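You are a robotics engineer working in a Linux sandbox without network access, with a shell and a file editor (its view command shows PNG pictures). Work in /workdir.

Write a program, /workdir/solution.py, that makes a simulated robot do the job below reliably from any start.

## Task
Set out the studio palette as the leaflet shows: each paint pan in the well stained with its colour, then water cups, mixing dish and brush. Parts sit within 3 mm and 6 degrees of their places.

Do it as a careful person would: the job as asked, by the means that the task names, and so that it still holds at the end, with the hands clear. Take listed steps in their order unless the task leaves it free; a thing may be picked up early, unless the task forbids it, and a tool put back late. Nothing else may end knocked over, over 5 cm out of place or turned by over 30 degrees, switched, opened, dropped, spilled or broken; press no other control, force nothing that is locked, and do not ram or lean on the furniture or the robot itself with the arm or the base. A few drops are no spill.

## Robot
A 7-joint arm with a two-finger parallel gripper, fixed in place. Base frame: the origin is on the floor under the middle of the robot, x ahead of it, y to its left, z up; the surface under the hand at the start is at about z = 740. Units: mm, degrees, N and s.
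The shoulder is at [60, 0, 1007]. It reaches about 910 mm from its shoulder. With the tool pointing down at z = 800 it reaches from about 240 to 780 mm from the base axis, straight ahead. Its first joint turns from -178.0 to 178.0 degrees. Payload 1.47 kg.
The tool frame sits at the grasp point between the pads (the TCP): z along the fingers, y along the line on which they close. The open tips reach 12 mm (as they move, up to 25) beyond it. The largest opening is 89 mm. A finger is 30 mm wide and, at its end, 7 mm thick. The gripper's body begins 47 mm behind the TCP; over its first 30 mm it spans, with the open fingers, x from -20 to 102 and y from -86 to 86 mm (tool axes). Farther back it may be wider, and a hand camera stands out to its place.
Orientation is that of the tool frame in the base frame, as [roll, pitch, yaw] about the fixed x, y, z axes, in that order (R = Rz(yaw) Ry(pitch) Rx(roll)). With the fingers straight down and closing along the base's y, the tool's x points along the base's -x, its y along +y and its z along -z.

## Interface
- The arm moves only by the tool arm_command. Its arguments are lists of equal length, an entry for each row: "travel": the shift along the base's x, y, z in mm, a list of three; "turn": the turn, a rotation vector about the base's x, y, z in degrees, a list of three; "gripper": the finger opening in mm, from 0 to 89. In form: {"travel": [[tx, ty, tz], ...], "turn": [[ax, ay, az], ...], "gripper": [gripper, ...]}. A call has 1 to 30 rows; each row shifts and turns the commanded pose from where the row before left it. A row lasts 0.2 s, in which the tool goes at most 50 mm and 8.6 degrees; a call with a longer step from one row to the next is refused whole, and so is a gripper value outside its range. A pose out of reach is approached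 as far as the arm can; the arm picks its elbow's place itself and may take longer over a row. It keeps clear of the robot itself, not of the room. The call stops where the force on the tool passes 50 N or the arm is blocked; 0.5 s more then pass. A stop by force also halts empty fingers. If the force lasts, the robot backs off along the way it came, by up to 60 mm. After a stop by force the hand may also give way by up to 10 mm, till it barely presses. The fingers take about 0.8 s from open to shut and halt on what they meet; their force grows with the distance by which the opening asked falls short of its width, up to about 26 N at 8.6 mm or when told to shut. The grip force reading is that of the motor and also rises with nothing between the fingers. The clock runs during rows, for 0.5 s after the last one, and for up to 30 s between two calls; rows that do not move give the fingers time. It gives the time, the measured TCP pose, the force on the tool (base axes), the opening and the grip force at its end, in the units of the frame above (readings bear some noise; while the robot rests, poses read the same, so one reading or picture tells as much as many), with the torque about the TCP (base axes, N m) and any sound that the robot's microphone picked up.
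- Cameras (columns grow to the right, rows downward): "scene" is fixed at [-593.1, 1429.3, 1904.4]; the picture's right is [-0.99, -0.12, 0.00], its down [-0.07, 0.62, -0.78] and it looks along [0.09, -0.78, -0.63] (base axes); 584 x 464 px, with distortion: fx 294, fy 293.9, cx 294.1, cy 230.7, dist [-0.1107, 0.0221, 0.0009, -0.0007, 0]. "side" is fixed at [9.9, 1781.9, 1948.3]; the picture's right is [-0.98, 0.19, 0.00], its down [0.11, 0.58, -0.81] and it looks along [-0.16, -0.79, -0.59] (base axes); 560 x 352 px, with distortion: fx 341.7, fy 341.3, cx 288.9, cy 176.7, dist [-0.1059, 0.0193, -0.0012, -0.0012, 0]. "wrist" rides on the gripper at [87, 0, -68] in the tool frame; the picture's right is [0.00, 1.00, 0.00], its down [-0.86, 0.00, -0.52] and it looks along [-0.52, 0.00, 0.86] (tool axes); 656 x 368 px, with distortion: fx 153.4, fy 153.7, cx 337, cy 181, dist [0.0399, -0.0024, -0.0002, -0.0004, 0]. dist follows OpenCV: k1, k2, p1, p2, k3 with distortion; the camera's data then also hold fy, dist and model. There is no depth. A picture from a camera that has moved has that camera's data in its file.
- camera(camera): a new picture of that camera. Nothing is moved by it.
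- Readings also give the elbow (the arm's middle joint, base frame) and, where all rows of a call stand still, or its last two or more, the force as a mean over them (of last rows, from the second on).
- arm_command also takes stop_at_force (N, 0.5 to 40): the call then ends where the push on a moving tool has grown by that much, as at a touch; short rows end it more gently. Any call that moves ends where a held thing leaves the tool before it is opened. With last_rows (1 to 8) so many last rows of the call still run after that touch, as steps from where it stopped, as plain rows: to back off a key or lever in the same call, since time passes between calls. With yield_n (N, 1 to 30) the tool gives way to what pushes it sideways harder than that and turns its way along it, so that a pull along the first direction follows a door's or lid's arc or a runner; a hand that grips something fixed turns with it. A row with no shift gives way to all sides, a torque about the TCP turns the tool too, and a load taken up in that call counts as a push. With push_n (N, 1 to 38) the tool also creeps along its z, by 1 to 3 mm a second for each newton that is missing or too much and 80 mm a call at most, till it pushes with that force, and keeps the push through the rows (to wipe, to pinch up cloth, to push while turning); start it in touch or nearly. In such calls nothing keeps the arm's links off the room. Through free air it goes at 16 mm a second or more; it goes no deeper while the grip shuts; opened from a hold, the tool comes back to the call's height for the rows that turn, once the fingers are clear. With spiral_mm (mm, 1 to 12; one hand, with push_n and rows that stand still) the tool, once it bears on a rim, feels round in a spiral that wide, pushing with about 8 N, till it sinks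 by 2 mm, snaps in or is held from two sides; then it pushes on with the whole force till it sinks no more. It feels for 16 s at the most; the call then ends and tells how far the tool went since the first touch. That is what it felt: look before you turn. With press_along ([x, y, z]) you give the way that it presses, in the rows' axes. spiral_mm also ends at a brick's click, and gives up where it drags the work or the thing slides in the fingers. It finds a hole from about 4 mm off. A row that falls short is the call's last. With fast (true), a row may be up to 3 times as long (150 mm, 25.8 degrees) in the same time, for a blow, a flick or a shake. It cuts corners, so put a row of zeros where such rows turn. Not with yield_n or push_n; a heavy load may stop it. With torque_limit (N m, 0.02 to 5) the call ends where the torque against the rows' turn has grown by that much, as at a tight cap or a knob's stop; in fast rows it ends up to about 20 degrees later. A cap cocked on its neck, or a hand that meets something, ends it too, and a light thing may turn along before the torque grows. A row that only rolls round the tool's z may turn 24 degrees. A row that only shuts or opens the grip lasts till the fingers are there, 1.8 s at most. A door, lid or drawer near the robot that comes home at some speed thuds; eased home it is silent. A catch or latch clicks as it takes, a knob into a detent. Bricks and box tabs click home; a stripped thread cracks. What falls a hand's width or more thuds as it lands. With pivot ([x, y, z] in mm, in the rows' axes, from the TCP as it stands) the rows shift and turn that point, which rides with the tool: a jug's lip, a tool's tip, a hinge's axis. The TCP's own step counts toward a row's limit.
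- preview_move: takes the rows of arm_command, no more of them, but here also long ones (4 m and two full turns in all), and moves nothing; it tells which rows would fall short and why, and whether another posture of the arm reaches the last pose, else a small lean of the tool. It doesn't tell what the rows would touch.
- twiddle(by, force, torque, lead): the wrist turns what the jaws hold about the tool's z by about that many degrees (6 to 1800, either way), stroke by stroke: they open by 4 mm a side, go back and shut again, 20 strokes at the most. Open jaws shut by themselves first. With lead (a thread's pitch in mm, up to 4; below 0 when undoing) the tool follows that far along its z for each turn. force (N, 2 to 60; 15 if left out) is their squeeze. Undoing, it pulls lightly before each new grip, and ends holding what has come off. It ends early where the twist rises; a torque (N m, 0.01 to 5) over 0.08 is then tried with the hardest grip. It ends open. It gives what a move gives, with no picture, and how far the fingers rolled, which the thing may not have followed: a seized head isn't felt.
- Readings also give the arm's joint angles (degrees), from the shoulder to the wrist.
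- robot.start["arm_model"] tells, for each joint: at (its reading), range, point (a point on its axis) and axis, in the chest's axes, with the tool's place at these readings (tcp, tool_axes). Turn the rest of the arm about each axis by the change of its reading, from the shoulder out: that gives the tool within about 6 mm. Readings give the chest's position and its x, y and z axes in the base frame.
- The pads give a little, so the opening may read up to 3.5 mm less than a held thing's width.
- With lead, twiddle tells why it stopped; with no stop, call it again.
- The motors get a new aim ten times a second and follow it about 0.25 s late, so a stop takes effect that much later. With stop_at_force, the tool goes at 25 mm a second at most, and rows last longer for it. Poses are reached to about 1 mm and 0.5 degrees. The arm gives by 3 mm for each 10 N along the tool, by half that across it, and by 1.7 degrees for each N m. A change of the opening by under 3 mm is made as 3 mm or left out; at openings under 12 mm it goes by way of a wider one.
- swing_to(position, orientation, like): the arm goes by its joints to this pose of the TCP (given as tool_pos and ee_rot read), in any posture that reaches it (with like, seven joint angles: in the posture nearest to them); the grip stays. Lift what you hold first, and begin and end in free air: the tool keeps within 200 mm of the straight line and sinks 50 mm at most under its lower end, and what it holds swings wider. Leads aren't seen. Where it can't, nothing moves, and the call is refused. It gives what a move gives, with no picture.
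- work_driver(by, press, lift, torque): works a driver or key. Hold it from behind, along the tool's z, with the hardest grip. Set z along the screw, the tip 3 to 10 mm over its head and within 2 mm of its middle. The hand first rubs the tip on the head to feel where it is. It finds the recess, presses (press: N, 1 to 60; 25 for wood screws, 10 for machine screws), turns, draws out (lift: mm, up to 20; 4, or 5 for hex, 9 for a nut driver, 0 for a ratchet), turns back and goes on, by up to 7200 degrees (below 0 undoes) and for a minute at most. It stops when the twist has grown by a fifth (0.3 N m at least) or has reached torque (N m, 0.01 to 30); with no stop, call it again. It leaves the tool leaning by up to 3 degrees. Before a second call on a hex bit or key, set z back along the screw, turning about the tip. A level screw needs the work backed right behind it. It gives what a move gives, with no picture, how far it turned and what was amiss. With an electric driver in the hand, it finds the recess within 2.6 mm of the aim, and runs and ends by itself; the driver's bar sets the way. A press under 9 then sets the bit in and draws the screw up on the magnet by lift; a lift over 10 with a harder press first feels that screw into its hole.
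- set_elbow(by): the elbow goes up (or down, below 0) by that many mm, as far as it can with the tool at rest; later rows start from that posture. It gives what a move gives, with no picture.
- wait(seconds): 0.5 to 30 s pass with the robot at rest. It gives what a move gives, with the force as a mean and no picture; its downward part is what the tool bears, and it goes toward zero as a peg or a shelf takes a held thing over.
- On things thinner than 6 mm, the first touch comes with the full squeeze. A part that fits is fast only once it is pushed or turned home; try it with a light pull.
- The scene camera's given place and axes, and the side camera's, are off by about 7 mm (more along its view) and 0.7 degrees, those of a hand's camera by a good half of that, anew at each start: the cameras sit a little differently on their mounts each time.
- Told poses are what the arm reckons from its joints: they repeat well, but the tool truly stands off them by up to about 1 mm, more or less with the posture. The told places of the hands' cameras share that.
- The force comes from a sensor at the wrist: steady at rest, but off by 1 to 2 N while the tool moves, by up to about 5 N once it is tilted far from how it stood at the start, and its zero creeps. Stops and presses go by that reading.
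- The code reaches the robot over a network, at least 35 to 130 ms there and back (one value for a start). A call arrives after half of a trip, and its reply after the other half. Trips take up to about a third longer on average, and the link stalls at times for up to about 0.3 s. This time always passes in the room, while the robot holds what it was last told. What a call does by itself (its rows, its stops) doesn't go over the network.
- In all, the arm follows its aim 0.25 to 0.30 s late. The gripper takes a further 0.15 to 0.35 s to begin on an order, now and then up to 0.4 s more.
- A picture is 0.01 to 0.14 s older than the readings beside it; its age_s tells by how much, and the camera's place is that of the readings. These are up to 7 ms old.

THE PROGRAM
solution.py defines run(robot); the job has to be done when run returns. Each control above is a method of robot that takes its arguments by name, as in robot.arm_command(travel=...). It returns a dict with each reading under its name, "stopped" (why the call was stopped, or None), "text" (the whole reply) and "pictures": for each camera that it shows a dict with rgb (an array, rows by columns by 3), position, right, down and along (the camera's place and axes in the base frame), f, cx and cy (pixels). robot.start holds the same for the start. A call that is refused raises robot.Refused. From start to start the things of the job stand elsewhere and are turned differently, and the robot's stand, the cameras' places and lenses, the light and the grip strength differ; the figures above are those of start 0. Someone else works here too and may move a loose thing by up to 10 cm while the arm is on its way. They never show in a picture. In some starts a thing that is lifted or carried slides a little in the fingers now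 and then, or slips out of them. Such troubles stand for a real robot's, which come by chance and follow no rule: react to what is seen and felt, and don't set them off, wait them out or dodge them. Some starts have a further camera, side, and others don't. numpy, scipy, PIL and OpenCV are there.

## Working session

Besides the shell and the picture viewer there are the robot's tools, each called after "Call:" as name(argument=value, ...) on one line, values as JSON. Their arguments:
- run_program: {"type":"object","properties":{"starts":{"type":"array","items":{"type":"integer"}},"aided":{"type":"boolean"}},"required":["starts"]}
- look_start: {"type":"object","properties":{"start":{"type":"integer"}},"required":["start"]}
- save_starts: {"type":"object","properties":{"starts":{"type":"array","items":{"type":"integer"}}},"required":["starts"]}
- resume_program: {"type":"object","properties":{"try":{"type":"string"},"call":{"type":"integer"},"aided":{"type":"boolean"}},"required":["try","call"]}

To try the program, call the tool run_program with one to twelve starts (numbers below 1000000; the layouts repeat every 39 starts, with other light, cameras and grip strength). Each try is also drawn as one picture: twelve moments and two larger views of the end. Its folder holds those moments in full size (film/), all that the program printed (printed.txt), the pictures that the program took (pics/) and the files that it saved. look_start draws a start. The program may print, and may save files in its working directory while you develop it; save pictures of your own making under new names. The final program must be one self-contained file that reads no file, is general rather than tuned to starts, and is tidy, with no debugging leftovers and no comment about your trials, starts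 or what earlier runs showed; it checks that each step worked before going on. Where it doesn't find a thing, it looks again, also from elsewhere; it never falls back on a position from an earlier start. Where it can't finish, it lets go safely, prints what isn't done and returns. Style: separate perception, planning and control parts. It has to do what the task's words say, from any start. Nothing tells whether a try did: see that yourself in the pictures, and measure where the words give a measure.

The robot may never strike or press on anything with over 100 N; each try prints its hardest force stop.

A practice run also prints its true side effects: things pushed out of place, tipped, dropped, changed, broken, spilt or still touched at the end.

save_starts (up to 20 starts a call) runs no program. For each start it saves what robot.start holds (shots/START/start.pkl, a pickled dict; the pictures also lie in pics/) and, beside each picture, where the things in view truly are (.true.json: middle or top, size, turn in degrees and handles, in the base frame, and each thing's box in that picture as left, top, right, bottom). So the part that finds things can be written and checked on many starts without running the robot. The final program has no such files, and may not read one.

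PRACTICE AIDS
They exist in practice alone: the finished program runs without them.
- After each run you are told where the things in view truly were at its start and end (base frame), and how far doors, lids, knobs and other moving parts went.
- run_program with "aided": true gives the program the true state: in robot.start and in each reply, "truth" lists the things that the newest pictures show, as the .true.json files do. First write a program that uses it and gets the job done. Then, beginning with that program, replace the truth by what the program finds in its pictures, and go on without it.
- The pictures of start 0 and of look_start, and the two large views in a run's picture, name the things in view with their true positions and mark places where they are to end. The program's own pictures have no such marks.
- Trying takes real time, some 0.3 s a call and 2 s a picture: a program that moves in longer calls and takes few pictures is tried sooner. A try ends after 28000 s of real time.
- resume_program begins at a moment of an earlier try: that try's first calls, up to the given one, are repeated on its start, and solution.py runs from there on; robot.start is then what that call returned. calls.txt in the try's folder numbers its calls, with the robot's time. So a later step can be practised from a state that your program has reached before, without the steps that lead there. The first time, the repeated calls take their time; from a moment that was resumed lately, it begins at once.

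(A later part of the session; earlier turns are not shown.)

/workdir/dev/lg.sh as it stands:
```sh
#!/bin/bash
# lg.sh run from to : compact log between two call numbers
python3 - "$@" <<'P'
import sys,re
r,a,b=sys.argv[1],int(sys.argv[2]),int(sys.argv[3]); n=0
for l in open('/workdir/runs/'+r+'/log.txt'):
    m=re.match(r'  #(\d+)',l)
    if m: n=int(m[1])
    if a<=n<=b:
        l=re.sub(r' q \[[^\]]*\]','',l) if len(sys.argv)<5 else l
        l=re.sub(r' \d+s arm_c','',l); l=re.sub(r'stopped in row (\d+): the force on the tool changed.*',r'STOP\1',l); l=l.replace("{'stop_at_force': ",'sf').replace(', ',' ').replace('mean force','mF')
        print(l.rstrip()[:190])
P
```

Call:
run_program(starts=[17,18,20,21,23,24,25,26])

```text
start 17: the program ran to its end; ended at 1337 s after 1100 calls; force stops 0; side effects: none; picture: runs/016_start17/film.png
truly, at the start (base frame, mm): green paint pan middle [657.0, 166.0, 756.0], turned 78.0 degrees; teal paint pan middle [450.0, 105.0, 759.0], turned -114.0 degrees; blue paint pan middle [560.0, 51.0, 753.0], turned 128.0 degrees; black paint pan middle [2.0, 538.0, 759.0], turned -171.0 degrees; grey paint pan middle [521.0, 16.0, 754.0], turned -154.0 degrees; brown paint pan middle [267.0, 586.0, 759.0], turned -46.0 degrees; purple paint pan middle [197.0, 518.0, 759.0], turned 154.0 degrees; pink paint pan middle [88.0, 429.0, 759.0], turned -47.0 degrees; red paint pan middle [304.0, 150.0, 759.0], turned 156.0 degrees; orange paint pan middle [401.0, 131.0, 759.0], turned -56.0 degrees; gold paint pan middle [529.0, 171.0, 759.0], turned 14.0 degrees; yellow paint pan middle [57.0, 565.0, 759.0], turned -49.0 degrees; beige paint pan middle [110.0, 511.0, 759.0], turned -87.0 degrees;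 white paint pan middle [544.0, 411.0, 755.0], turned -45.0 degrees; mixing dish middle [141.0, 641.0, 766.0], turned 70.0 degrees; small water cup middle [682.0, 224.0, 768.0], turned 134.0 degrees
truly, at the end (base frame, mm): green paint pan middle [314.0, 487.0, 765.0], turned -45.0 degrees; teal paint pan middle [347.0, 454.0, 765.0], turned -45.0 degrees; blue paint pan middle [379.0, 422.0, 765.0], turned -45.0 degrees; black paint pan middle [412.0, 390.0, 765.0], turned -45.0 degrees; grey paint pan middle [445.0, 357.0, 765.0], turned -45.0 degrees; brown paint pan middle [432.0, 301.0, 765.0], turned -135.0 degrees; purple paint pan middle [398.0, 269.0, 765.0], turned -135.0 degrees; pink paint pan middle [344.0, 255.0, 765.0], turned -45.0 degrees; red paint pan middle [311.0, 288.0, 765.0], turned 135.0 degrees; orange paint pan middle [278.0, 320.0, 765.0], turned -45.0 degrees; gold paint pan middle [245.0, 353.0, 765.0], turned -45.0 degrees; yellow paint pan middle [213.0, 385.0, 765.0], turned -45.0 degrees; beige paint pan middle [226.0, 441.0, 765.0], turned -135.0 degrees; white paint pan middle [260.0, 474.0, 765.0], turned 45.0 degrees; mixing dish middle [141.0, 641.0, 766.0], turned 70.0 degrees; small water cup middle [392.0, 343.0, 774.0], turned -122.0 degrees
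s.n > BUDGET[0] or time.time() - s.t0 > BUDGET[1]: raise RuntimeError('dev budget')
                                                          ^^^^^^^^^^^^^^^^^^^^^^^^^^^^^^^^
RuntimeError: dev budget

2053s #1101 put_home:grey the arm was stopped on its way #110; set_down:blue the arm was stopped on its way #199; unseated first cup #598; survey missing ['second cup'] #832; put_home:first cup the arm was stopped on its way #847; set_down:first cup the arm was stopped on its way #849; put_home:first cup the arm was stopped on its way #870; set_down:first cup the arm was stopped on its way #872; put_home:firs

start 18: the program ran to its end; ended at 835 s after 652 calls; force stops 0; side effects: none; picture: runs/016_start18/film.png
truly, at the start (base frame, mm): green paint pan middle [616.0, 54.0, 759.0], turned 18.0 degrees; teal paint pan middle [693.0, 32.0, 753.0], turned -38.0 degrees; blue paint pan middle [721.0, 90.0, 757.0], turned -96.0 degrees; black paint pan middle [182.0, 276.0, 759.0], turned -152.0 degrees; grey paint pan middle [542.0, 39.0, 759.0], turned 5.0 degrees; brown paint pan middle [117.0, 394.0, 759.0], turned 101.0 degrees; purple paint pan middle [414.0, 482.0, 759.0], turned 164.0 degrees; pink paint pan middle [203.0, 402.0, 759.0], turned 175.0 degrees; red paint pan middle [581.0, 153.0, 759.0], turned 42.0 degrees; orange paint pan middle [379.0, 55.0, 756.0], turned -28.0 degrees; gold paint pan middle [648.0, 110.0, 759.0], turned 153.0 degrees; beige paint pan middle [67.0, 518.0, 748.0], turned -27.0 degrees; white paint pan middle [270.0, 161.0, 755.0], turned 75.0 degrees; mixing dish middle [251.0, 527.0, 766.0], turned -41.0 degrees; small water cup middle [660.0, 262.0, 768.0], turned 165.0 degrees; small water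 cup middle [489.0, -66.0, 762.0], turned -32.0 degrees
truly, at the end (base frame, mm): green paint pan middle [385.0, 417.0, 765.0], turned -45.0 degrees; teal paint pan middle [418.0, 383.0, 765.0], turned -45.0 degrees; blue paint pan middle [451.0, 351.0, 765.0], turned 135.0 degrees; black paint pan middle [483.0, 319.0, 765.0], turned -45.0 degrees; grey paint pan middle [515.0, 287.0, 765.0], turned 135.0 degrees; brown paint pan middle [502.0, 231.0, 765.0], turned 45.0 degrees; purple paint pan middle [470.0, 198.0, 765.0], turned -135.0 degrees; pink paint pan middle [414.0, 185.0, 765.0], turned 135.0 degrees; red paint pan middle [381.0, 217.0, 765.0], turned 135.0 degrees; orange paint pan middle [349.0, 250.0, 765.0], turned -45.0 degrees; gold paint pan middle [317.0, 282.0, 765.0], turned 135.0 degrees; yellow paint pan middle [284.0, 315.0, 765.0], turned -45.0 degrees; beige paint pan middle [297.0, 370.0, 765.0], turned -135.0 degrees; white paint pan middle [330.0, 403.0, 765.0], turned 45.0 degrees; mixing dish middle [379.0, 322.0, 772.0], turned -45.0 degrees; small water cup middle [428.0, 238.0, 774.0], turned -165.0 degrees
The palette is set out.
1308s #652 short 2.8 first cup #543

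start 20: the program ran to its end; ended at 767 s after 630 calls; force stops 0; side effects: none; picture: runs/016_start20/film.png
truly, at the start (base frame, mm): green paint pan middle [506.0, 206.0, 759.0], turned 131.0 degrees; teal paint pan middle [426.0, 91.0, 759.0], turned -52.0 degrees; blue paint pan middle [626.0, 124.0, 754.0], turned -140.0 degrees; black paint pan middle [144.0, 273.0, 748.0], turned 44.0 degrees; grey paint pan middle [530.0, 66.0, 759.0], turned 154.0 degrees; brown paint pan middle [73.0, 465.0, 759.0], turned -17.0 degrees; purple paint pan middle [75.0, 363.0, 757.0], turned 1.0 degrees; pink paint pan middle [301.0, 625.0, 759.0], turned -169.0 degrees; red paint pan middle [241.0, 228.0, 759.0], turned 45.0 degrees; orange paint pan middle [657.0, 299.0, 755.0], turned -84.0 degrees; gold paint pan middle [548.0, 162.0, 759.0], turned -168.0 degrees; yellow paint pan middle [57.0, 565.0, 759.0], turned -49.0 degrees; beige paint pan middle [101.0, 521.0, 759.0], turned -54.0 degrees; white paint pan middle [445.0, 225.0, 759.0], turned -149.0 degrees; mixing dish middle [180.0, 598.0, 766.0], turned -41.0 degrees; small water cup middle [523.0, 397.0, 768.0], turned 52.0 degrees
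truly, at the end (base frame, mm): green paint pan middle [315.0, 487.0, 765.0], turned 135.0 degrees; teal paint pan middle [347.0, 454.0, 765.0], turned -45.0 degrees; blue paint pan middle [380.0, 422.0, 765.0], turned -45.0 degrees; black paint pan middle [412.0, 390.0, 765.0], turned 135.0 degrees; grey paint pan middle [445.0, 356.0, 765.0], turned -45.0 degrees; brown paint pan middle [431.0, 301.0, 765.0], turned -135.0 degrees; purple paint pan middle [398.0, 269.0, 765.0], turned 45.0 degrees; pink paint pan middle [342.0, 255.0, 765.0], turned 135.0 degrees; red paint pan middle [311.0, 288.0, 765.0], turned -45.0 degrees; orange paint pan middle [278.0, 321.0, 765.0], turned -45.0 degrees; gold paint pan middle [246.0, 353.0, 765.0], turned 135.0 degrees; yellow paint pan middle [214.0, 385.0, 765.0], turned -45.0 degrees; beige paint pan middle [227.0, 441.0, 765.0], turned -135.0 degrees; white paint pan middle [259.0, 473.0, 765.0], turned -135.0 degrees; mixing dish middle [308.0, 393.0, 772.0], turned -45.0 degrees; small water cup middle [391.0, 343.0, 774.0], turned 156.0 degrees
The palette is set out.
1277s #630 take:second cup the fingers met something #483

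start 21: the program ran to its end; ended at 940 s after 726 calls; force stops 0; side effects: none; picture: runs/016_start21/film.png
truly, at the start (base frame, mm): green paint pan middle [702.0, 204.0, 755.0], turned 45.0 degrees; teal paint pan middle [528.0, 199.0, 759.0], turned 3.0 degrees; blue paint pan middle [611.0, 109.0, 754.0], turned -138.0 degrees; black paint pan middle [328.0, 727.0, 759.0], turned -10.0 degrees; grey paint pan middle [540.0, 117.0, 759.0], turned -46.0 degrees; brown paint pan middle [149.0, 463.0, 759.0], turned -158.0 degrees; purple paint pan middle [373.0, 677.0, 759.0], turned -94.0 degrees; pink paint pan middle [5.0, 586.0, 755.0], turned 67.0 degrees; red paint pan middle [607.0, 432.0, 759.0], turned 62.0 degrees; orange paint pan middle [392.0, 203.0, 759.0], turned -120.0 degrees; gold paint pan middle [630.0, 286.0, 759.0], turned -34.0 degrees; yellow paint pan middle [170.0, 728.0, 759.0], turned -20.0 degrees; beige paint pan middle [121.0, 672.0, 759.0], turned 18.0 degrees; white paint pan middle [559.0, 311.0, 759.0], turned -36.0 degrees; mixing dish middle [251.0, 668.0, 766.0], turned -41.0 degrees; small water cup middle [274.0, 316.0, 768.0], turned 83.0 degrees
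truly, at the end (base frame, mm): green paint pan middle [386.0, 558.0, 765.0], turned 135.0 degrees; teal paint pan middle [418.0, 526.0, 765.0], turned -45.0 degrees; blue paint pan middle [451.0, 493.0, 765.0], turned -45.0 degrees; black paint pan middle [483.0, 461.0, 765.0], turned 135.0 degrees; grey paint pan middle [516.0, 428.0, 765.0], turned 135.0 degrees; brown paint pan middle [503.0, 372.0, 765.0], turned -135.0 degrees; purple paint pan middle [470.0, 339.0, 765.0], turned -135.0 degrees; pink paint pan middle [414.0, 326.0, 765.0], turned -45.0 degrees; red paint pan middle [381.0, 358.0, 765.0], turned 135.0 degrees; orange paint pan middle [349.0, 391.0, 765.0], turned -45.0 degrees; gold paint pan middle [317.0, 424.0, 765.0], turned -45.0 degrees; yellow paint pan middle [284.0, 456.0, 765.0], turned -45.0 degrees; beige paint pan middle [298.0, 512.0, 765.0], turned 45.0 degrees; white paint pan middle [329.0, 545.0, 765.0], turned 45.0 degrees; mixing dish middle [379.0, 463.0, 772.0], turned -45.0 degrees; small water cup middle [462.0, 414.0, 774.0], turned 143.0 degrees
The palette is set out.
1461s #726 survey missing ['second cup'] #135; survey missing [] #192

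start 23: the program ran to its end; ended at 932 s after 721 calls; force stops 0; side effects: none; picture: runs/016_start23/film.png
truly, at the start (base frame, mm): green paint pan middle [595.0, 255.0, 759.0], turned -119.0 degrees; teal paint pan middle [555.0, 52.0, 753.0], turned -65.0 degrees; blue paint pan middle [644.0, 148.0, 755.0], turned -135.0 degrees; black paint pan middle [183.0, 315.0, 753.0], turned 49.0 degrees; grey paint pan middle [523.0, 180.0, 759.0], turned 67.0 degrees; brown paint pan middle [375.0, 654.0, 753.0], turned -135.0 degrees; purple paint pan middle [310.0, 696.0, 759.0], turned -50.0 degrees; pink paint pan middle [95.0, 517.0, 759.0], turned 85.0 degrees; red paint pan middle [655.0, 343.0, 759.0], turned -96.0 degrees; orange paint pan middle [482.0, 35.0, 759.0], turned 123.0 degrees; gold paint pan middle [687.0, 207.0, 759.0], turned 83.0 degrees; yellow paint pan middle [84.0, 662.0, 756.0], turned -104.0 degrees; beige paint pan middle [124.0, 609.0, 759.0], turned -68.0 degrees; white paint pan middle [604.0, 395.0, 759.0], turned -52.0 degrees; mixing dish middle [216.0, 633.0, 766.0], turned -41.0 degrees; small water cup middle [560.0, 473.0, 762.0], turned 47.0 degrees
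truly, at the end (base frame, mm): green paint pan middle [350.0, 523.0, 765.0], turned 135.0 degrees; teal paint pan middle [382.0, 490.0, 765.0], turned -45.0 degrees; blue paint pan middle [415.0, 458.0, 765.0], turned -45.0 degrees; black paint pan middle [447.0, 425.0, 765.0], turned 135.0 degrees; grey paint pan middle [480.0, 393.0, 765.0], turned 135.0 degrees; brown paint pan middle [467.0, 337.0, 765.0], turned -135.0 degrees; purple paint pan middle [434.0, 305.0, 765.0], turned 45.0 degrees; pink paint pan middle [379.0, 291.0, 765.0], turned -45.0 degrees; red paint pan middle [346.0, 323.0, 765.0], turned -45.0 degrees; orange paint pan middle [313.0, 355.0, 765.0], turned 135.0 degrees; gold paint pan middle [281.0, 389.0, 765.0], turned 135.0 degrees; yellow paint pan middle [248.0, 421.0, 765.0], turned -45.0 degrees; beige paint pan middle [261.0, 477.0, 765.0], turned -135.0 degrees; white paint pan middle [295.0, 509.0, 765.0], turned 45.0 degrees; mixing dish middle [343.0, 429.0, 772.0], turned -45.0 degrees; small water cup middle [427.0, 379.0, 774.0], turned 34.0 degrees
The palette is set out.
1560s #721 survey missing ['yellow'] #95; survey missing [] #155; put_home:blue the arm was stopped on its way #220; short 3.1 white #326; unseated white #330

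start 24: the program ran to its end; ended at 803 s after 612 calls; force stops 0; side effects: none; picture: runs/016_start24/film.png
truly, at the start (base frame, mm): green paint pan middle [636.0, 253.0, 759.0], turned 162.0 degrees; teal paint pan middle [570.0, 133.0, 748.0], turned 142.0 degrees; blue paint pan middle [531.0, 185.0, 759.0], turned 135.0 degrees; black paint pan middle [102.0, 584.0, 759.0], turned 16.0 degrees; grey paint pan middle [472.0, 190.0, 759.0], turned 117.0 degrees; brown paint pan middle [262.0, 651.0, 759.0], turned 74.0 degrees; purple paint pan middle [93.0, 482.0, 756.0], turned -14.0 degrees; pink paint pan middle [27.0, 552.0, 757.0], turned -73.0 degrees; red paint pan middle [381.0, 187.0, 753.0], turned -130.0 degrees; orange paint pan middle [445.0, 288.0, 759.0], turned -43.0 degrees; gold paint pan middle [499.0, 252.0, 759.0], turned 58.0 degrees; yellow paint pan middle [87.0, 692.0, 759.0], turned -146.0 degrees; beige paint pan middle [136.0, 627.0, 759.0], turned -54.0 degrees; white paint pan middle [550.0, 373.0, 759.0], turned 94.0 degrees; mixing dish middle [182.0, 732.0, 766.0], turned -37.0 degrees; small water cup middle [620.0, 404.0, 768.0], turned 24.0 degrees
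truly, at the end (base frame, mm): green paint pan middle [350.0, 593.0, 765.0], turned 135.0 degrees; teal paint pan middle [383.0, 561.0, 765.0], turned 135.0 degrees; blue paint pan middle [415.0, 529.0, 765.0], turned -46.0 degrees; black paint pan middle [447.0, 496.0, 765.0], turned 134.0 degrees; grey paint pan middle [480.0, 464.0, 765.0], turned 135.0 degrees; brown paint pan middle [467.0, 408.0, 765.0], turned -135.0 degrees; purple paint pan middle [435.0, 375.0, 765.0], turned 45.0 degrees; pink paint pan middle [379.0, 361.0, 765.0], turned -45.0 degrees; red paint pan middle [346.0, 394.0, 765.0], turned 135.0 degrees; orange paint pan middle [313.0, 427.0, 765.0], turned 135.0 degrees; gold paint pan middle [281.0, 459.0, 765.0], turned 135.0 degrees; yellow paint pan middle [249.0, 492.0, 765.0], turned 135.0 degrees; beige paint pan middle [261.0, 547.0, 765.0], turned -135.0 degrees; white paint pan middle [294.0, 580.0, 765.0], turned 45.0 degrees; mixing dish middle [343.0, 499.0, 772.0], turned -45.0 degrees; small water cup middle [392.0, 416.0, 774.0], turned 69.0 degrees
The palette is set out.
1305s #612 short 4.3 mixing dish #555

start 25: the program ran to its end; ended at 754 s after 614 calls; force stops 0; side effects: none; picture: runs/016_start25/film.png
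truly, at the start (base frame, mm): green paint pan middle [549.0, 73.0, 759.0], turned -41.0 degrees; teal paint pan middle [634.0, 17.0, 759.0], turned -168.0 degrees; blue paint pan middle [587.0, 115.0, 759.0], turned -124.0 degrees; black paint pan middle [146.0, 285.0, 755.0], turned 158.0 degrees; grey paint pan middle [512.0, 7.0, 759.0], turned 25.0 degrees; brown paint pan middle [96.0, 376.0, 759.0], turned 176.0 degrees; purple paint pan middle [380.0, 541.0, 759.0], turned 137.0 degrees; pink paint pan middle [30.0, 432.0, 759.0], turned 77.0 degrees; red paint pan middle [481.0, -68.0, 753.0], turned 162.0 degrees; orange paint pan middle [612.0, 313.0, 759.0], turned -110.0 degrees; gold paint pan middle [726.0, 87.0, 755.0], turned 55.0 degrees; yellow paint pan middle [110.0, 489.0, 759.0], turned -115.0 degrees; beige paint pan middle [172.0, 450.0, 759.0], turned -54.0 degrees; white paint pan middle [448.0, 47.0, 759.0], turned -142.0 degrees; mixing dish middle [238.0, 513.0, 766.0], turned 148.0 degrees; small water cup middle [506.0, 134.0, 768.0], turned -119.0 degrees
truly, at the end (base frame, mm): green paint pan middle [385.0, 416.0, 765.0], turned -45.0 degrees; teal paint pan middle [418.0, 384.0, 765.0], turned 135.0 degrees; blue paint pan middle [451.0, 351.0, 765.0], turned 135.0 degrees; black paint pan middle [483.0, 319.0, 765.0], turned 135.0 degrees; grey paint pan middle [516.0, 286.0, 765.0], turned 135.0 degrees; brown paint pan middle [502.0, 231.0, 765.0], turned -135.0 degrees; purple paint pan middle [469.0, 199.0, 765.0], turned -135.0 degrees; pink paint pan middle [413.0, 185.0, 765.0], turned -45.0 degrees; red paint pan middle [381.0, 217.0, 765.0], turned -45.0 degrees; orange paint pan middle [348.0, 250.0, 765.0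], turned -45.0 degrees; gold paint pan middle [316.0, 282.0, 765.0], turned 135.0 degrees; yellow paint pan middle [283.0, 315.0, 765.0], turned 135.0 degrees; beige paint pan middle [297.0, 371.0, 765.0], turned -135.0 degrees; white paint pan middle [330.0, 403.0, 765.0], turned -135.0 degrees; mixing dish middle [379.0, 322.0, 772.0], turned 135.0 degrees; small water cup middle [461.0, 272.0, 774.0], turned -28.0 degrees
The palette is set out.
1207s #614

start 26: the program ran to its end; ended at 780 s after 615 calls; force stops 0; side effects: none; picture: runs/016_start26/film.png
truly, at the start (base frame, mm): green paint pan middle [486.0, -342.0, 759.0], turned 54.0 degrees; teal paint pan middle [388.0, -275.0, 759.0], turned 12.0 degrees; blue paint pan middle [418.0, -354.0, 759.0], turned -3.0 degrees; black paint pan middle [278.0, -22.0, 759.0], turned -73.0 degrees; grey paint pan middle [481.0, -419.0, 748.0], turned -110.0 degrees; brown paint pan middle [274.0, 73.0, 759.0], turned 86.0 degrees; purple paint pan middle [592.0, 121.0, 759.0], turned -120.0 degrees; pink paint pan middle [307.0, 334.0, 759.0], turned 55.0 degrees; red paint pan middle [244.0, -162.0, 748.0], turned 4.0 degrees; orange paint pan middle [259.0, -325.0, 757.0], turned 54.0 degrees; gold paint pan middle [371.0, -389.0, 759.0], turned -152.0 degrees; yellow paint pan middle [489.0, 364.0, 754.0], turned -3.0 degrees; beige paint pan middle [386.0, 309.0, 759.0], turned -24.0 degrees; white paint pan middle [588.0, -162.0, 759.0], turned 46.0 degrees; mixing dish middle [500.0, 245.0, 766.0], turned -86.0 degrees; small water cup middle [482.0, -232.0, 768.0], turned -133.0 degrees
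truly, at the end (base frame, mm): green paint pan middle [517.0, 72.0, 765.0], turned 90.0 degrees; teal paint pan middle [517.0, 26.0, 765.0], turned -90.0 degrees; blue paint pan middle [517.0, -20.0, 765.0], turned -90.0 degrees; black paint pan middle [517.0, -66.0, 765.0], turned -90.0 degrees; grey paint pan middle [518.0, -111.0, 765.0], turned 90.0 degrees; brown paint pan middle [468.0, -142.0, 765.0], turned 0.0 degrees; purple paint pan middle [422.0, -142.0, 765.0], turned 0.0 degrees; pink paint pan middle [373.0, -112.0, 765.0], turned 90.0 degrees; red paint pan middle [373.0, -66.0, 765.0], turned 90.0 degrees; orange paint pan middle [373.0, -20.0, 765.0], turned 90.0 degrees; gold paint pan middle [373.0, 26.0, 765.0], turned -90.0 degrees; yellow paint pan middle [373.0, 72.0, 765.0], turned -90.0 degrees; beige paint pan middle [422.0, 103.0, 765.0], turned 180.0 degrees; white paint pan middle [468.0, 102.0, 765.0], turned 0.0 degrees; mixing dish middle [445.0, 11.0, 772.0], turned -90.0 degrees; small water cup middle [421.0, -84.0, 774.0], turned -73.0 degrees
The palette is set out.
1291s #615 take:beige the part is not in the fingers #249
```

```bash
cd /workdir; grep EVENTS runs/016_start17/log.txt; dev/lg.sh 016_start17 100 125 | grep -v "off " ; echo; dev/lg.sh 016_start17 190 205 | grep -v "off "
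```

```text
EVENTS put_home:grey the arm was stopped on its way #110; set_down:blue the arm was stopped on its way #199; staged blue #242; staged blue #274; staged white #365; unseated first cup #598; survey missing ['second cup'] #832; put_home:first cup the arm was stopped on its way #847; set_down:first cup the arm was stopped on its way #849; staged first cup #855; put_home:first cup the arm was stopped on its way #870; set_down:first cup the arm was stopped on its way #872; staged first cup #878; put_home:first cup the arm was stopped on its way #893; set_down:first cup the arm was stopped on its way #895; staged first cup #901; put_home:first cup the arm was stopped on its way #916; set_down:first cup the arm was stopped on its way #918; staged first cup #924; put_home:first cup the arm was stopped on its way #939; set_down:first cup the arm was stopped on its way #941; staged first cup #947; put_home:first cup the arm was stopped on its way #962; set_down:first cup the arm was stopped on its way #964; staged first cup #970; put_home:first cup the arm was stopped on its way #985; set_down:first cup the arm was stopped on its way #987; staged first cup #993; put_home:first cup the arm was stopped on its way #1008; set_down:first cup the arm was stopped on its way #1010; staged first cup #1016; put_home:first cup the arm was stopped on its way #1031; set_down:first cup the arm was stopped on its way #1033; staged first cup #1039; survey missing [] #1096
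  #100 12  [519.0 28.7 814.6] [-179.9 0.1 -82.9] F [-0.3 -0.1 -0.2] w 88.4 0.0
  #101 shot 29 seek:grey
<<<<< confirmed <pan [385.0 -116.6 -9.4] tilt 19 yaw 71 s0.57> best <pan [385.0 -116.6 -9.4] tilt 19 yaw 71 s0.57>
<<<< look_closely [<pan [385.0 -116.6 -9.4] tilt 19 yaw 71 s0.57> [V V V]]
<<< seek [<pan [385.0 -116.6 -9.4] tilt 19 yaw 71 s0.57> [V V V]]
<<< is_home False
>>> pick [grey <pan [385.0 -116.6 -9.4] tilt 19 yaw 71 s0.57> [V V V]] #101 259s
  #103 17  [533.9 3.6 811.9] [-161.7 6.6 26.8] F [0.2 -0.5 -0.1] w 46.3 0.1
  #104 shot 30 pick:grey
>>>> take [<pan [385.1 -116.7 -9.3] tilt 19 yaw 71 s0.60> [0.0 0.0 25.6] 38.00] #104 263s
  #105 1  [532.1 5.9 805.3] [-161.6 6.7 26.8] F [0.2 -0.3 0.2] w 46.3 0.0
  #106 8 sf4} [525.9 11.2 778.6] [-161.7 6.6 26.7] F [0.3 -0.1 0.1] w 46.3 0.1
  #107 1  [525.7 11.4 778.7] [-161.6 6.6 26.7] F [0.4 0.0 0.4] w 38.0 28.5 mF: [0.25 -0.09 0.39]
  #108 3  [525.3 11.3 799.2] [-161.7 6.6 26.7] F [0.0 -0.3 -0.5] w 38.0 27.5
<<<< take None [-0.1 0.0 25.2]
<<< pick <plan 1.4 w38+9 tz[0.0 0.0 -1.0] home>
>>> put_home [grey <plan 1.4 w38+9 tz[0.0 0.0 -1.0] home>] #108 270s
  #110 17  [443.4 358.9 823.9] [-179.9 0.2 135.3] F [-0.2 0.1 0.3] w 25.5 0.0 stopped in row 17: the held thing left the tool; the commanded pose is now the measured one
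!!! put_home TROUBLE the arm was stopped on its way
!! bring_home TROUBLE the arm was stopped on its way
>> free_the_hand [grey] #110 276s
  #111 1  [443.3 358.5 823.5] [-179.9 0.2 135.3] F [0.1 -0.2 0.0] w 46.3 0.1 mF: [0.09 -0.12 0.08]
  #112 3  [443.8 359.5 836.1] [-179.9 0.2 135.3] F [-0.1 -0.3 0.1] w 46.3 0.0
  #113 1  [442.5 358.6 857.3] [-179.8 0.2 135.3] F [-0.2 -0.1 0.2] w 46.3 0.0
<< free_the_hand None
>> bring_home [grey] #113 279s
<<< clear_the_way False
>>> seek [grey <pan [90.6 72.6 1.0] tilt 0 yaw 180 s0.00>] #113 279s
>>>> look_closely [grey <pan [90.6 72.6 1.0] tilt 0 yaw 180 s0.00>] #113 279s
  #115 6  [443.6 351.4 828.4] [-179.7 0.2 92.7] F [0.3 -0.2 0.4] w 88.9 0.1
  #116 shot 31 seek:grey
  #118 14  [436.1 360.1 829.1] [-180.0 0.4 -7.1] F [0.0 0.4 0.2] w 88.9 0.1
  #119 shot 32 seek:grey
<<<<< confirmed None best <pan [92.2 72.0 1.0] tilt 0 yaw 181 s0.23>
<<<<< candidates [<pan [84.5 84.6 10.8] tilt 77 yaw 170 s0.17>]
  #121 4  [443.1 374.5 830.9] [180.0 8.1 -29.1] F [-0.2 -0.2 0.2] w 88.9 0.0
  #122 shot 33 seek:grey
  #124 11  [427.5 351.4 833.0] [-179.9 -19.8 45.7] F [0.6 -0.1 0.0] w 88.9 0.0
  #125 shot 34 seek:grey

  #190 shot 51 seek:blue
<<<<< confirmed <pan [388.7 -65.2 -11.0] tilt 90 yaw -8 s0.54> best <pan [388.7 -65.2 -11.0] tilt 90 yaw -8 s0.54>
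<<<< look_closely [<pan [388.7 -65.2 -11.0] tilt 90 yaw -8 s0.54> [V V V]]
<<< seek [<pan [388.7 -65.2 -11.0] tilt 90 yaw -8 s0.54> [V V V]]
<<< is_home False
>>> pick [blue <pan [388.7 -65.2 -11.0] tilt 90 yaw -8 s0.54> [V V V]] #190 405s
  #192 5  [568.6 39.3 809.2] [-180.0 15.2 -50.0] F [0.0 -0.3 -0.3] w 46.3 0.1
  #193 shot 52 pick:blue
>>>> take [<pan [388.7 -65.1 -10.9] tilt 90 yaw -7 s0.52> [-24.7 0.0 6.6] 38.00] #193 408s
  #194 1  [568.4 40.8 805.4] [-180.0 15.2 -50.0] F [0.2 -0.3 0.3] w 46.3 0.1
  #195 8 sf4} [562.7 46.7 778.0] [-180.0 15.2 -50.0] F [0.0 -0.3 0.3] w 46.3 0.1
  #196 1  [563.7 46.2 778.5] [-180.0 15.2 -50.0] F [0.4 -0.3 0.6] w 38.0 28.4 mF: [0.23 -0.25 0.46]
  #197 3  [563.1 46.4 798.7] [-180.0 15.2 -50.0] F [0.0 -0.5 0.0] w 38.0 27.8
<<<< take None [0.7 0.0 25.4]
<<< pick <plan 3.8 w38+9 tz[0.97 0.0 -0.26] stage lean 45>
>>> set_down [blue [496.7 242.8 781.8]] #197 414s
  #199 15  [540.9 112.4 846.0] [-165.4 -1.7 -24.0] F [0.0 -0.5 0.2] w 25.5 0.1 stopped in row 6: the held thing left the tool; the commanded pose is now the measured one
!!! set_down TROUBLE the arm was stopped on its way
!! bring_home TROUBLE the arm was stopped on its way
>> free_the_hand [blue] #199 417s
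  #200 1  [540.9 112.6 846.0] [-165.4 -1.7 -24.0] F [0.3 -0.5 0.0] w 46.3 0.1 mF: [0.25 -0.23 0.06]
  #201 3  [540.7 112.4 858.1] [-165.4 -1.7 -24.0] F [0.1 -0.3 0.2] w 46.3 0.0
  #202 1  [540.4 112.2 879.9] [-165.4 -1.7 -23.9] F [0.2 -0.5 -0.1] w 46.3 0.0
<< free_the_hand None
>> bring_home [blue] #202 420s
<<< clear_the_way False
>>> seek [blue <pan [332.1 -27.6 5.2] tilt 74 yaw 61 s0.00>] #202 420s
>>>> look_closely [blue <pan [332.1 -27.6 5.2] tilt 74 yaw 61 s0.00>] #202 420s
  #204 3  [543.9 117.7 831.4] [179.4 8.3 -13.3] F [0.2 0.1 0.0] w 88.9 0.0
  #205 shot 53 seek:blue
```

View /workdir/runs/016_start17/film.png

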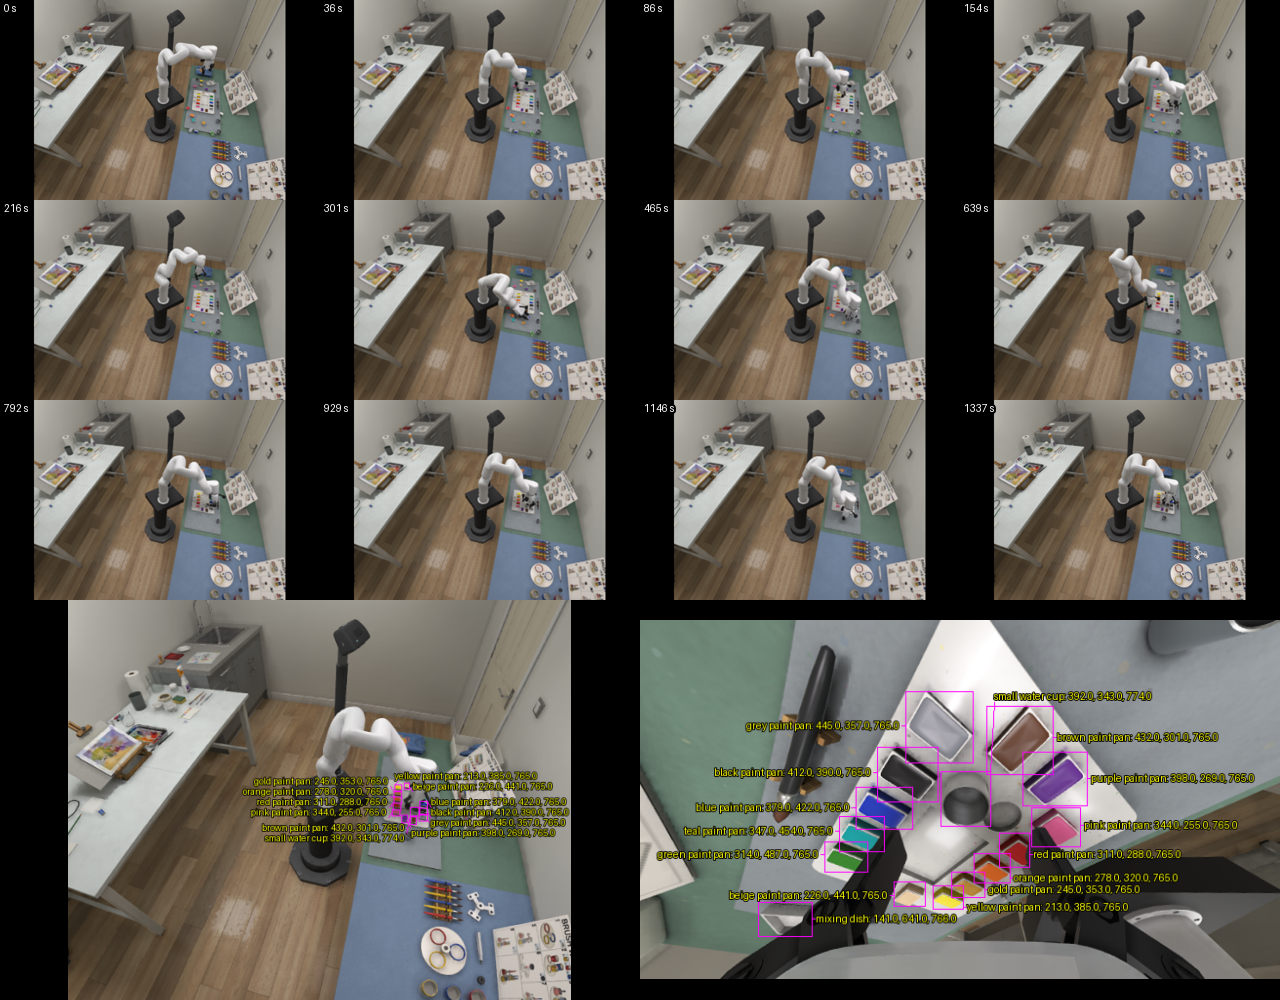

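```bash
cd /workdir && dev/lg.sh 016_start17 572 700 | grep -v "^  #\|^=\|off " | cut -c1-170; dev/lg.sh 016_start17 832 856 | grep -v "off " 
```

```text
<< palette_nearby [[328.6 371.0 764.2] 0.80] [0.47 1.14 0.   0.   0.   0.03]
<< lay_palette None [0.2 0.6 0.  0.  0.  0.1]
<< palette_nearby [[328.8 370.7 764.2] 0.81] [ 0.41 -0.08  0.    0.    0.   -0.03]
<< palette_nearby [[327.9 370.4 764.2] 0.80] [-0.11 -0.92  0.    0.    0.   -0.03]
<< palette_nearby [[327.3 370.8 764.2] 0.86] [-0.74 -1.04  0.    0.    0.   -0.08]
<< lay_palette None [-0.5 -0.5  0.   0.   0.  -0. ]
<< palette_nearby [[328.6 371.0 764.2] 0.80] [0.73 1.03 0.   0.   0.   0.08]
<< lay_palette None [0.2 0.5 0.  0.  0.  0.1]
<< palette_nearby [[328.8 370.7 764.2] 0.81] [ 0.41 -0.08  0.    0.    0.   -0.04]
<< palette_nearby [[327.9 370.4 764.2] 0.80] [-0.09 -0.9   0.    0.    0.   -0.04]
<< palette_nearby [[327.4 370.8 764.2] 0.86] [-0.73 -1.03  0.    0.    0.   -0.08]
<< lay_palette None [-0.5 -0.5  0.   0.   0.  -0. ]
<< sits_right True grey [<pan [91.5 71.6 1.0] tilt 0 yaw 0 s0.51> <pan [91.5 71.5 1.7] tilt 1 yaw 0 s0.54>] [0.  0.7 0.8]
<< sits_right True black [<pan [45.1 71.6 1.0] tilt 0 yaw -0 s0.50> <pan [45.0 71.5 1.9] tilt 2 yaw -0 s0.57>] [0.4 0.9 1.6]
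<< sits_right True blue [<pan [-0.9 71.4 1.0] tilt 0 yaw 0 s0.49> <pan [0.1 71.4 1.7] tilt 4 yaw 0 s0.56>] [0.6 0.7 3.9]
<< sits_right True teal [<pan [-46.2 71.1 1.0] tilt 0 yaw -0 s0.39>] [0.6 0.  0.2]
<< sits_right True green [<pan [-92.9 71.5 1.0] tilt 0 yaw -0 s0.54> <pan [-92.9 71.5 1.4] tilt 1 yaw -0 s0.57>] [0.4 0.4 0.9]
<< sits_right True white [<pan [-122.1 23.2 1.0] tilt 0 yaw 90 s0.51> <pan [-122.1 23.2 0.9] tilt 0 yaw 90 s0.51>] [0.8 0.1 0.2]
<< sits_right True beige [<pan [-122.4 -22.8 1.0] tilt 0 yaw 90 s0.48> <pan [-122.6 -23.4 0.7] tilt 2 yaw 90 s0.48>] [0.1 0.3 2.3]
<< sits_right True purple [<pan [121.4 -24.1 1.0] tilt 0 yaw 90 s0.47> <pan [121.5 -23.4 2.1] tilt 2 yaw 91 s0.52>] [0.1 1.1 2.5]
<< sits_right True brown [<pan [121.9 22.5 1.0] tilt 0 yaw 90 s0.54> <pan [121.7 22.8 2.3] tilt 2 yaw 91 s0.60>] [0.4 1.3 2.1]
<< sits_right True yellow [<pan [-93.1 -72.6 1.0] tilt 0 yaw -1 s0.43> <pan [-93.1 -72.0 1.0] tilt 2 yaw -1 s0.44>] [0.8 0.  2.2]
<< sits_right True gold [<pan [-47.1 -72.6 1.0] tilt 0 yaw -0 s0.50> <pan [-46.9 -72.2 1.7] tilt 1 yaw -0 s0.53>] [0.5 0.7 0.8]
<< sits_right True orange [<pan [-0.4 -72.9 1.0] tilt 0 yaw -0 s0.51> <pan [-0.3 -72.4 1.9] tilt 0 yaw -0 s0.53>] [0.2 0.9 0.3]
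<< sits_right True red [<pan [45.8 -72.4 1.0] tilt 0 yaw 0 s0.55> <pan [46.0 -72.1 1.8] tilt 3 yaw 0 s0.57>] [0.7 0.8 2.7]
<< sits_right True pink [<pan [92.2 -72.5 1.0] tilt 0 yaw -0 s0.48> <pan [91.0 -72.0 1.4] tilt 4 yaw -0 s0.51>] [0.6 0.4 4. ]
< doubtful [] (None '')
> set_out [first cup] #576 1089s
<< lay_palette None [-0.5 -0.5  0.   0.   0.  -0. ]
>> bring_home [first cup] #576 1089s
<<< clear_the_way False
>>> seek [first cup <cup [354.1 144.2 4.0] tilt 0 yaw 45 s0.52>] #576 1089s
>>>> look_closely [first cup <cup [354.1 144.2 4.0] tilt 0 yaw 45 s0.52>] #576 1089s
<<<<< confirmed <cup [354.3 144.5 4.0] tilt 0 yaw 45 s0.51> best <cup [354.3 144.5 4.0] tilt 0 yaw 45 s0.51>
<<<< look_closely [<cup [354.3 144.5 4.0] tilt 0 yaw 45 s0.51> [V V]]
<<< seek [<cup [354.3 144.5 4.0] tilt 0 yaw 45 s0.51> [V V]]
<<< is_home False
>>> pick [first cup <cup [354.3 144.5 4.0] tilt 0 yaw 45 s0.51> [V V]] #582 1100s
>>>> take [<cup [354.3 144.4 4.0] tilt 0 yaw 45 s0.50> [0.0 0.0 26.6] 38.00] #585 1106s
<<<< take None [-0.1 0.0 26.8]
<<< pick <plan 0.5 w38+9 tz[0.0 0.0 -1.0] home>
>>> put_home [first cup <plan 0.5 w38+9 tz[0.0 0.0 -1.0] home>] #589 1115s
<<<< look V held [-0.3  0.  -0.1] p-0.0 | firm 0.46 slid 0.48 [-0.1 -0.1 -0.8] p-0.9
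<<<< palette_nearby [[327.7 370.6 764.2] 0.86] [ 0.33  0.12  0.    0.    0.   -0.08]
<<<< lower 2.00
<<< put_home None
<<<< palette_nearby [[327.6 370.4 764.2] 0.84] [ 0.46 -0.13  0.    0.    0.   -0.04]
<<<< sits_right False first cup [<cup [66.6 23.2 10.0] tilt 0 yaw 0 s0.36>] [3.2 0.  0. ]
<<< is_home False
<< bring_home False
>> bring_home [first cup] #598 1138s
<<< clear_the_way False
>>> seek [first cup <cup [64.2 23.5 12.0] tilt 0 yaw 150 s0.00>] #598 1138s
>>>> look_closely [first cup <cup [64.2 23.5 12.0] tilt 0 yaw 150 s0.00>] #598 1138s
<<<<< confirmed None best <cup [66.3 23.1 10.0] tilt 0 yaw 150 s0.27>
<<<<< candidates [<cup [66.4 23.1 10.0] tilt 0 yaw 45 s0.28>]
<<<<< confirmed None best <cup [66.5 23.1 10.0] tilt 0 yaw 45 s0.29>
<<<< look_closely [None [V V V V]]
<<<< candidates [<cup [67.6 26.1 15.1] tilt 9 yaw 45 s0.27> <cup [-31.4 118.2 18.8] tilt 80 yaw -95 s0.14> <cup [53.3 117.6 19.9] tilt 96 yaw 95 s0.25>]
>>>> look_closely [first cup <cup [67.6 26.1 15.1] tilt 9 yaw 45 s0.27>] #619 1177s
<<<<< confirmed None best <cup [65.9 23.8 10.0] tilt 0 yaw 45 s0.24>
<<<<< candidates [<cup [65.9 23.8 10.0] tilt 0 yaw 45 s0.24>]
<<<<< confirmed None best <cup [66.1 23.7 10.0] tilt 0 yaw 45 s0.28>
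<<<< look_closely [None [V V V V V]]
>>>> look_closely [first cup <cup [-31.4 118.2 18.8] tilt 80 yaw -95 s0.14>] #634 1208s
<<<<< confirmed None best <cup [-29.2 118.4 14.6] tilt 104 yaw 87 s0.17>
<<<<< candidates [<cup [-18.5 125.1 11.0] tilt 69 yaw -93 s0.21>]
<<<<< confirmed None best <cup [-16.1 124.8 11.4] tilt 112 yaw 87 s0.18>
<<<< look_closely [None [V V V V V V]]
>>>> look_closely [first cup <cup [53.3 117.6 19.9] tilt 96 yaw 95 s0.25>] #652 1233s
<<<<< confirmed None best <cup [54.3 117.5 18.3] tilt 99 yaw 96 s0.17>
<<<<< candidates [<cup [41.5 117.8 10.5] tilt 40 yaw 35 s0.22>]
<<<<< confirmed None best <cup [40.6 116.8 10.4] tilt 42 yaw 33 s0.15>
<<<< look_closely [None [V V V V V V]]
<<<< candidates [<cup [-32.9 115.9 16.7] tilt 107 yaw -99 s0.29> <cup [68.0 24.8 15.1] tilt 7 yaw 45 s0.25> <cup [72.2 94.0 22.3] tilt 99 yaw -96 s0.24>]
>>>> look_closely [first cup <cup [-32.9 115.9 16.7] tilt 107 yaw -99 s0.29>] #679 1271s
<<<<< confirmed None best <cup [-29.3 116.9 15.3] tilt 112 yaw -97 s0.17>
<<<<< candidates [<cup [-17.9 117.5 10.4] tilt 41 yaw 35 s0.19>]
<<<<< confirmed None best <cup [-18.5 117.2 10.5] tilt 42 yaw 34 s0.15>
<<<< look_closely [None [V V V V V V]]
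>>>> look_closely [first cup <cup [68.0 24.8 15.1] tilt 7 yaw 45 s0.25>] #697 1299s
  #832 shot 221 seek:second cup
<<<<< confirmed None best <cup [-90.1 86.4 33.5] tilt 86 yaw 37 s0.16>
<<<< look_closely [None [V V V V V V]]
<<< survey None
=   red <pan [46.0 -72.0 1.0] tilt 0 yaw 0 s0.00>
=   gold <pan [-46.0 -72.0 1.0] tilt 0 yaw 0 s0.00>
=   purple <pan [122.0 -23.0 1.0] tilt 0 yaw 90 s0.00>
=   green <pan [-92.0 72.0 1.0] tilt 0 yaw 0 s0.00>
=   brown <pan [122.0 23.0 1.0] tilt 0 yaw 90 s0.00>
=   orange <pan [0.0 -72.0 1.0] tilt 0 yaw 0 s0.00>
=   yellow <pan [-92.0 -72.0 1.0] tilt 0 yaw 0 s0.00>
=   black <pan [46.0 72.0 1.0] tilt 0 yaw 0 s0.00>
=   white <pan [-122.0 23.0 1.0] tilt 0 yaw 90 s0.00>
=   pink <pan [92.0 -72.0 1.0] tilt 0 yaw 0 s0.00>
=   grey <pan [92.0 72.0 1.0] tilt 0 yaw 0 s0.00>
=   blue <pan [-0.0 72.0 1.0] tilt 0 yaw 0 s0.00>
=   beige <pan [-122.0 -23.0 1.0] tilt 0 yaw 90 s0.00>
=   teal <pan [-46.0 72.0 1.0] tilt 0 yaw 0 s0.00>
=   mixing dish <dish [-322.1 60.5 2.0] tilt 0 yaw 116 s0.64>
=   brush <brush [2.1 143.4 3.8] tilt 90 yaw 89 s0.56>
=   first cup <cup [236.9 140.2 4.0] tilt 0 yaw 45 s0.52>
>>> seek [first cup <cup [236.9 140.2 4.0] tilt 0 yaw 45 s0.52>] #832 1512s
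>>>> look_closely [first cup <cup [236.9 140.2 4.0] tilt 0 yaw 45 s0.52>] #832 1512s
  #834 18  [591.3 287.3 814.9] [-180.0 -0.2 79.8] F [0.2 0.1 -0.5] w 88.9 0.0
  #835 shot 222 seek:first cup
  #837 14  [579.5 308.7 815.4] [-179.9 0.0 -20.5] F [0.3 -0.3 0.1] w 88.9 0.0
  #838 shot 223 seek:first cup
<<<<< confirmed <cup [236.7 140.3 4.0] tilt 0 yaw 45 s0.56> best <cup [236.7 140.3 4.0] tilt 0 yaw 45 s0.56>
<<<< look_closely [<cup [236.7 140.3 4.0] tilt 0 yaw 45 s0.56> [V V]]
<<< seek [<cup [236.7 140.3 4.0] tilt 0 yaw 45 s0.56> [V V]]
<<< is_home False
>>> pick [first cup <cup [236.7 140.3 4.0] tilt 0 yaw 45 s0.56> [V V]] #838 1521s
  #840 8  [593.9 304.2 828.9] [179.8 0.0 30.1] F [0.3 -0.2 0.0] w 46.8 0.2
  #841 shot 224 pick:first cup
>>>> take [<cup [236.6 140.2 4.0] tilt 0 yaw 45 s0.54> [0.0 0.0 26.6] 38.00] #841 1525s
  #842 1  [593.7 303.2 822.2] [179.9 0.0 30.2] F [0.1 -0.2 0.0] w 46.8 0.2
  #843 8 sf4} [594.1 303.4 793.4] [179.8 0.0 30.2] F [0.3 -0.1 0.3] w 46.8 0.1
  #844 1  [594.1 303.6 793.8] [179.9 0.0 30.2] F [0.2 0.0 0.3] w 38.0 28.1 mF: [0.19 -0.04 0.32]
  #845 3  [593.6 303.5 814.0] [179.8 0.1 30.2] F [0.2 0.2 -0.4] w 38.0 28.7
<<<< take None [0.4 0.0 25.2]
<<< pick <plan 0.5 w38+9 tz[0.0 0.0 -1.0] home>
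>>> put_home [first cup <plan 0.5 w38+9 tz[0.0 0.0 -1.0] home>] #845 1533s
  #847 15  [391.2 345.2 823.0] [179.5 -0.1 120.8] F [-1.2 -1.7 14.9] w 37.7 27.9
!!! put_home TROUBLE the arm was stopped on its way
!! bring_home TROUBLE the arm was stopped on its way
>> free_the_hand [first cup] #847 1538s
>>> set_down [first cup [491.9 210.3 793.4]] #847 1538s
  #849 15  [491.0 208.5 814.8] [-179.9 0.0 25.8] F [-0.1 0.1 -0.2] w 37.2 28.2
!!! set_down TROUBLE the arm was stopped on its way
>>> set_down [first cup [493.9 211.3 794.7]] #849 1545s
  #851 3  [493.7 210.3 825.5] [180.0 5.0 25.8] F [0.0 0.2 0.1] w 37.2 27.7
  #852 13 sf3} [493.9 210.3 789.6] [180.0 5.1 25.8] F [0.0 -0.2 -0.2] w 37.2 28.1
  #853 1  [493.9 210.3 789.5] [180.0 5.1 25.8] F [0.1 0.0 0.1] w 47.3 0.0 mF: [-0.02 -0.12 0.04]
  #854 3  [494.5 211.2 801.5] [180.0 5.1 25.8] F [0.3 -0.1 0.2] w 47.3 0.1
  #855 1  [496.5 212.4 823.5] [180.0 5.1 25.8] F [0.2 -0.1 0.1] w 47.3 0.1
<<< set_down None
<< free_the_hand None
>> bring_home [first cup] #855 1554s
<<< clear_the_way False
>>> seek [first cup <cup [230.7 1.3 4.0] tilt 0 yaw 40 s0.00>] #855 1554s
>>>> look_closely [first cup <cup [230.7 1.3 4.0] tilt 0 yaw 40 s0.00>] #855 1554s
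```

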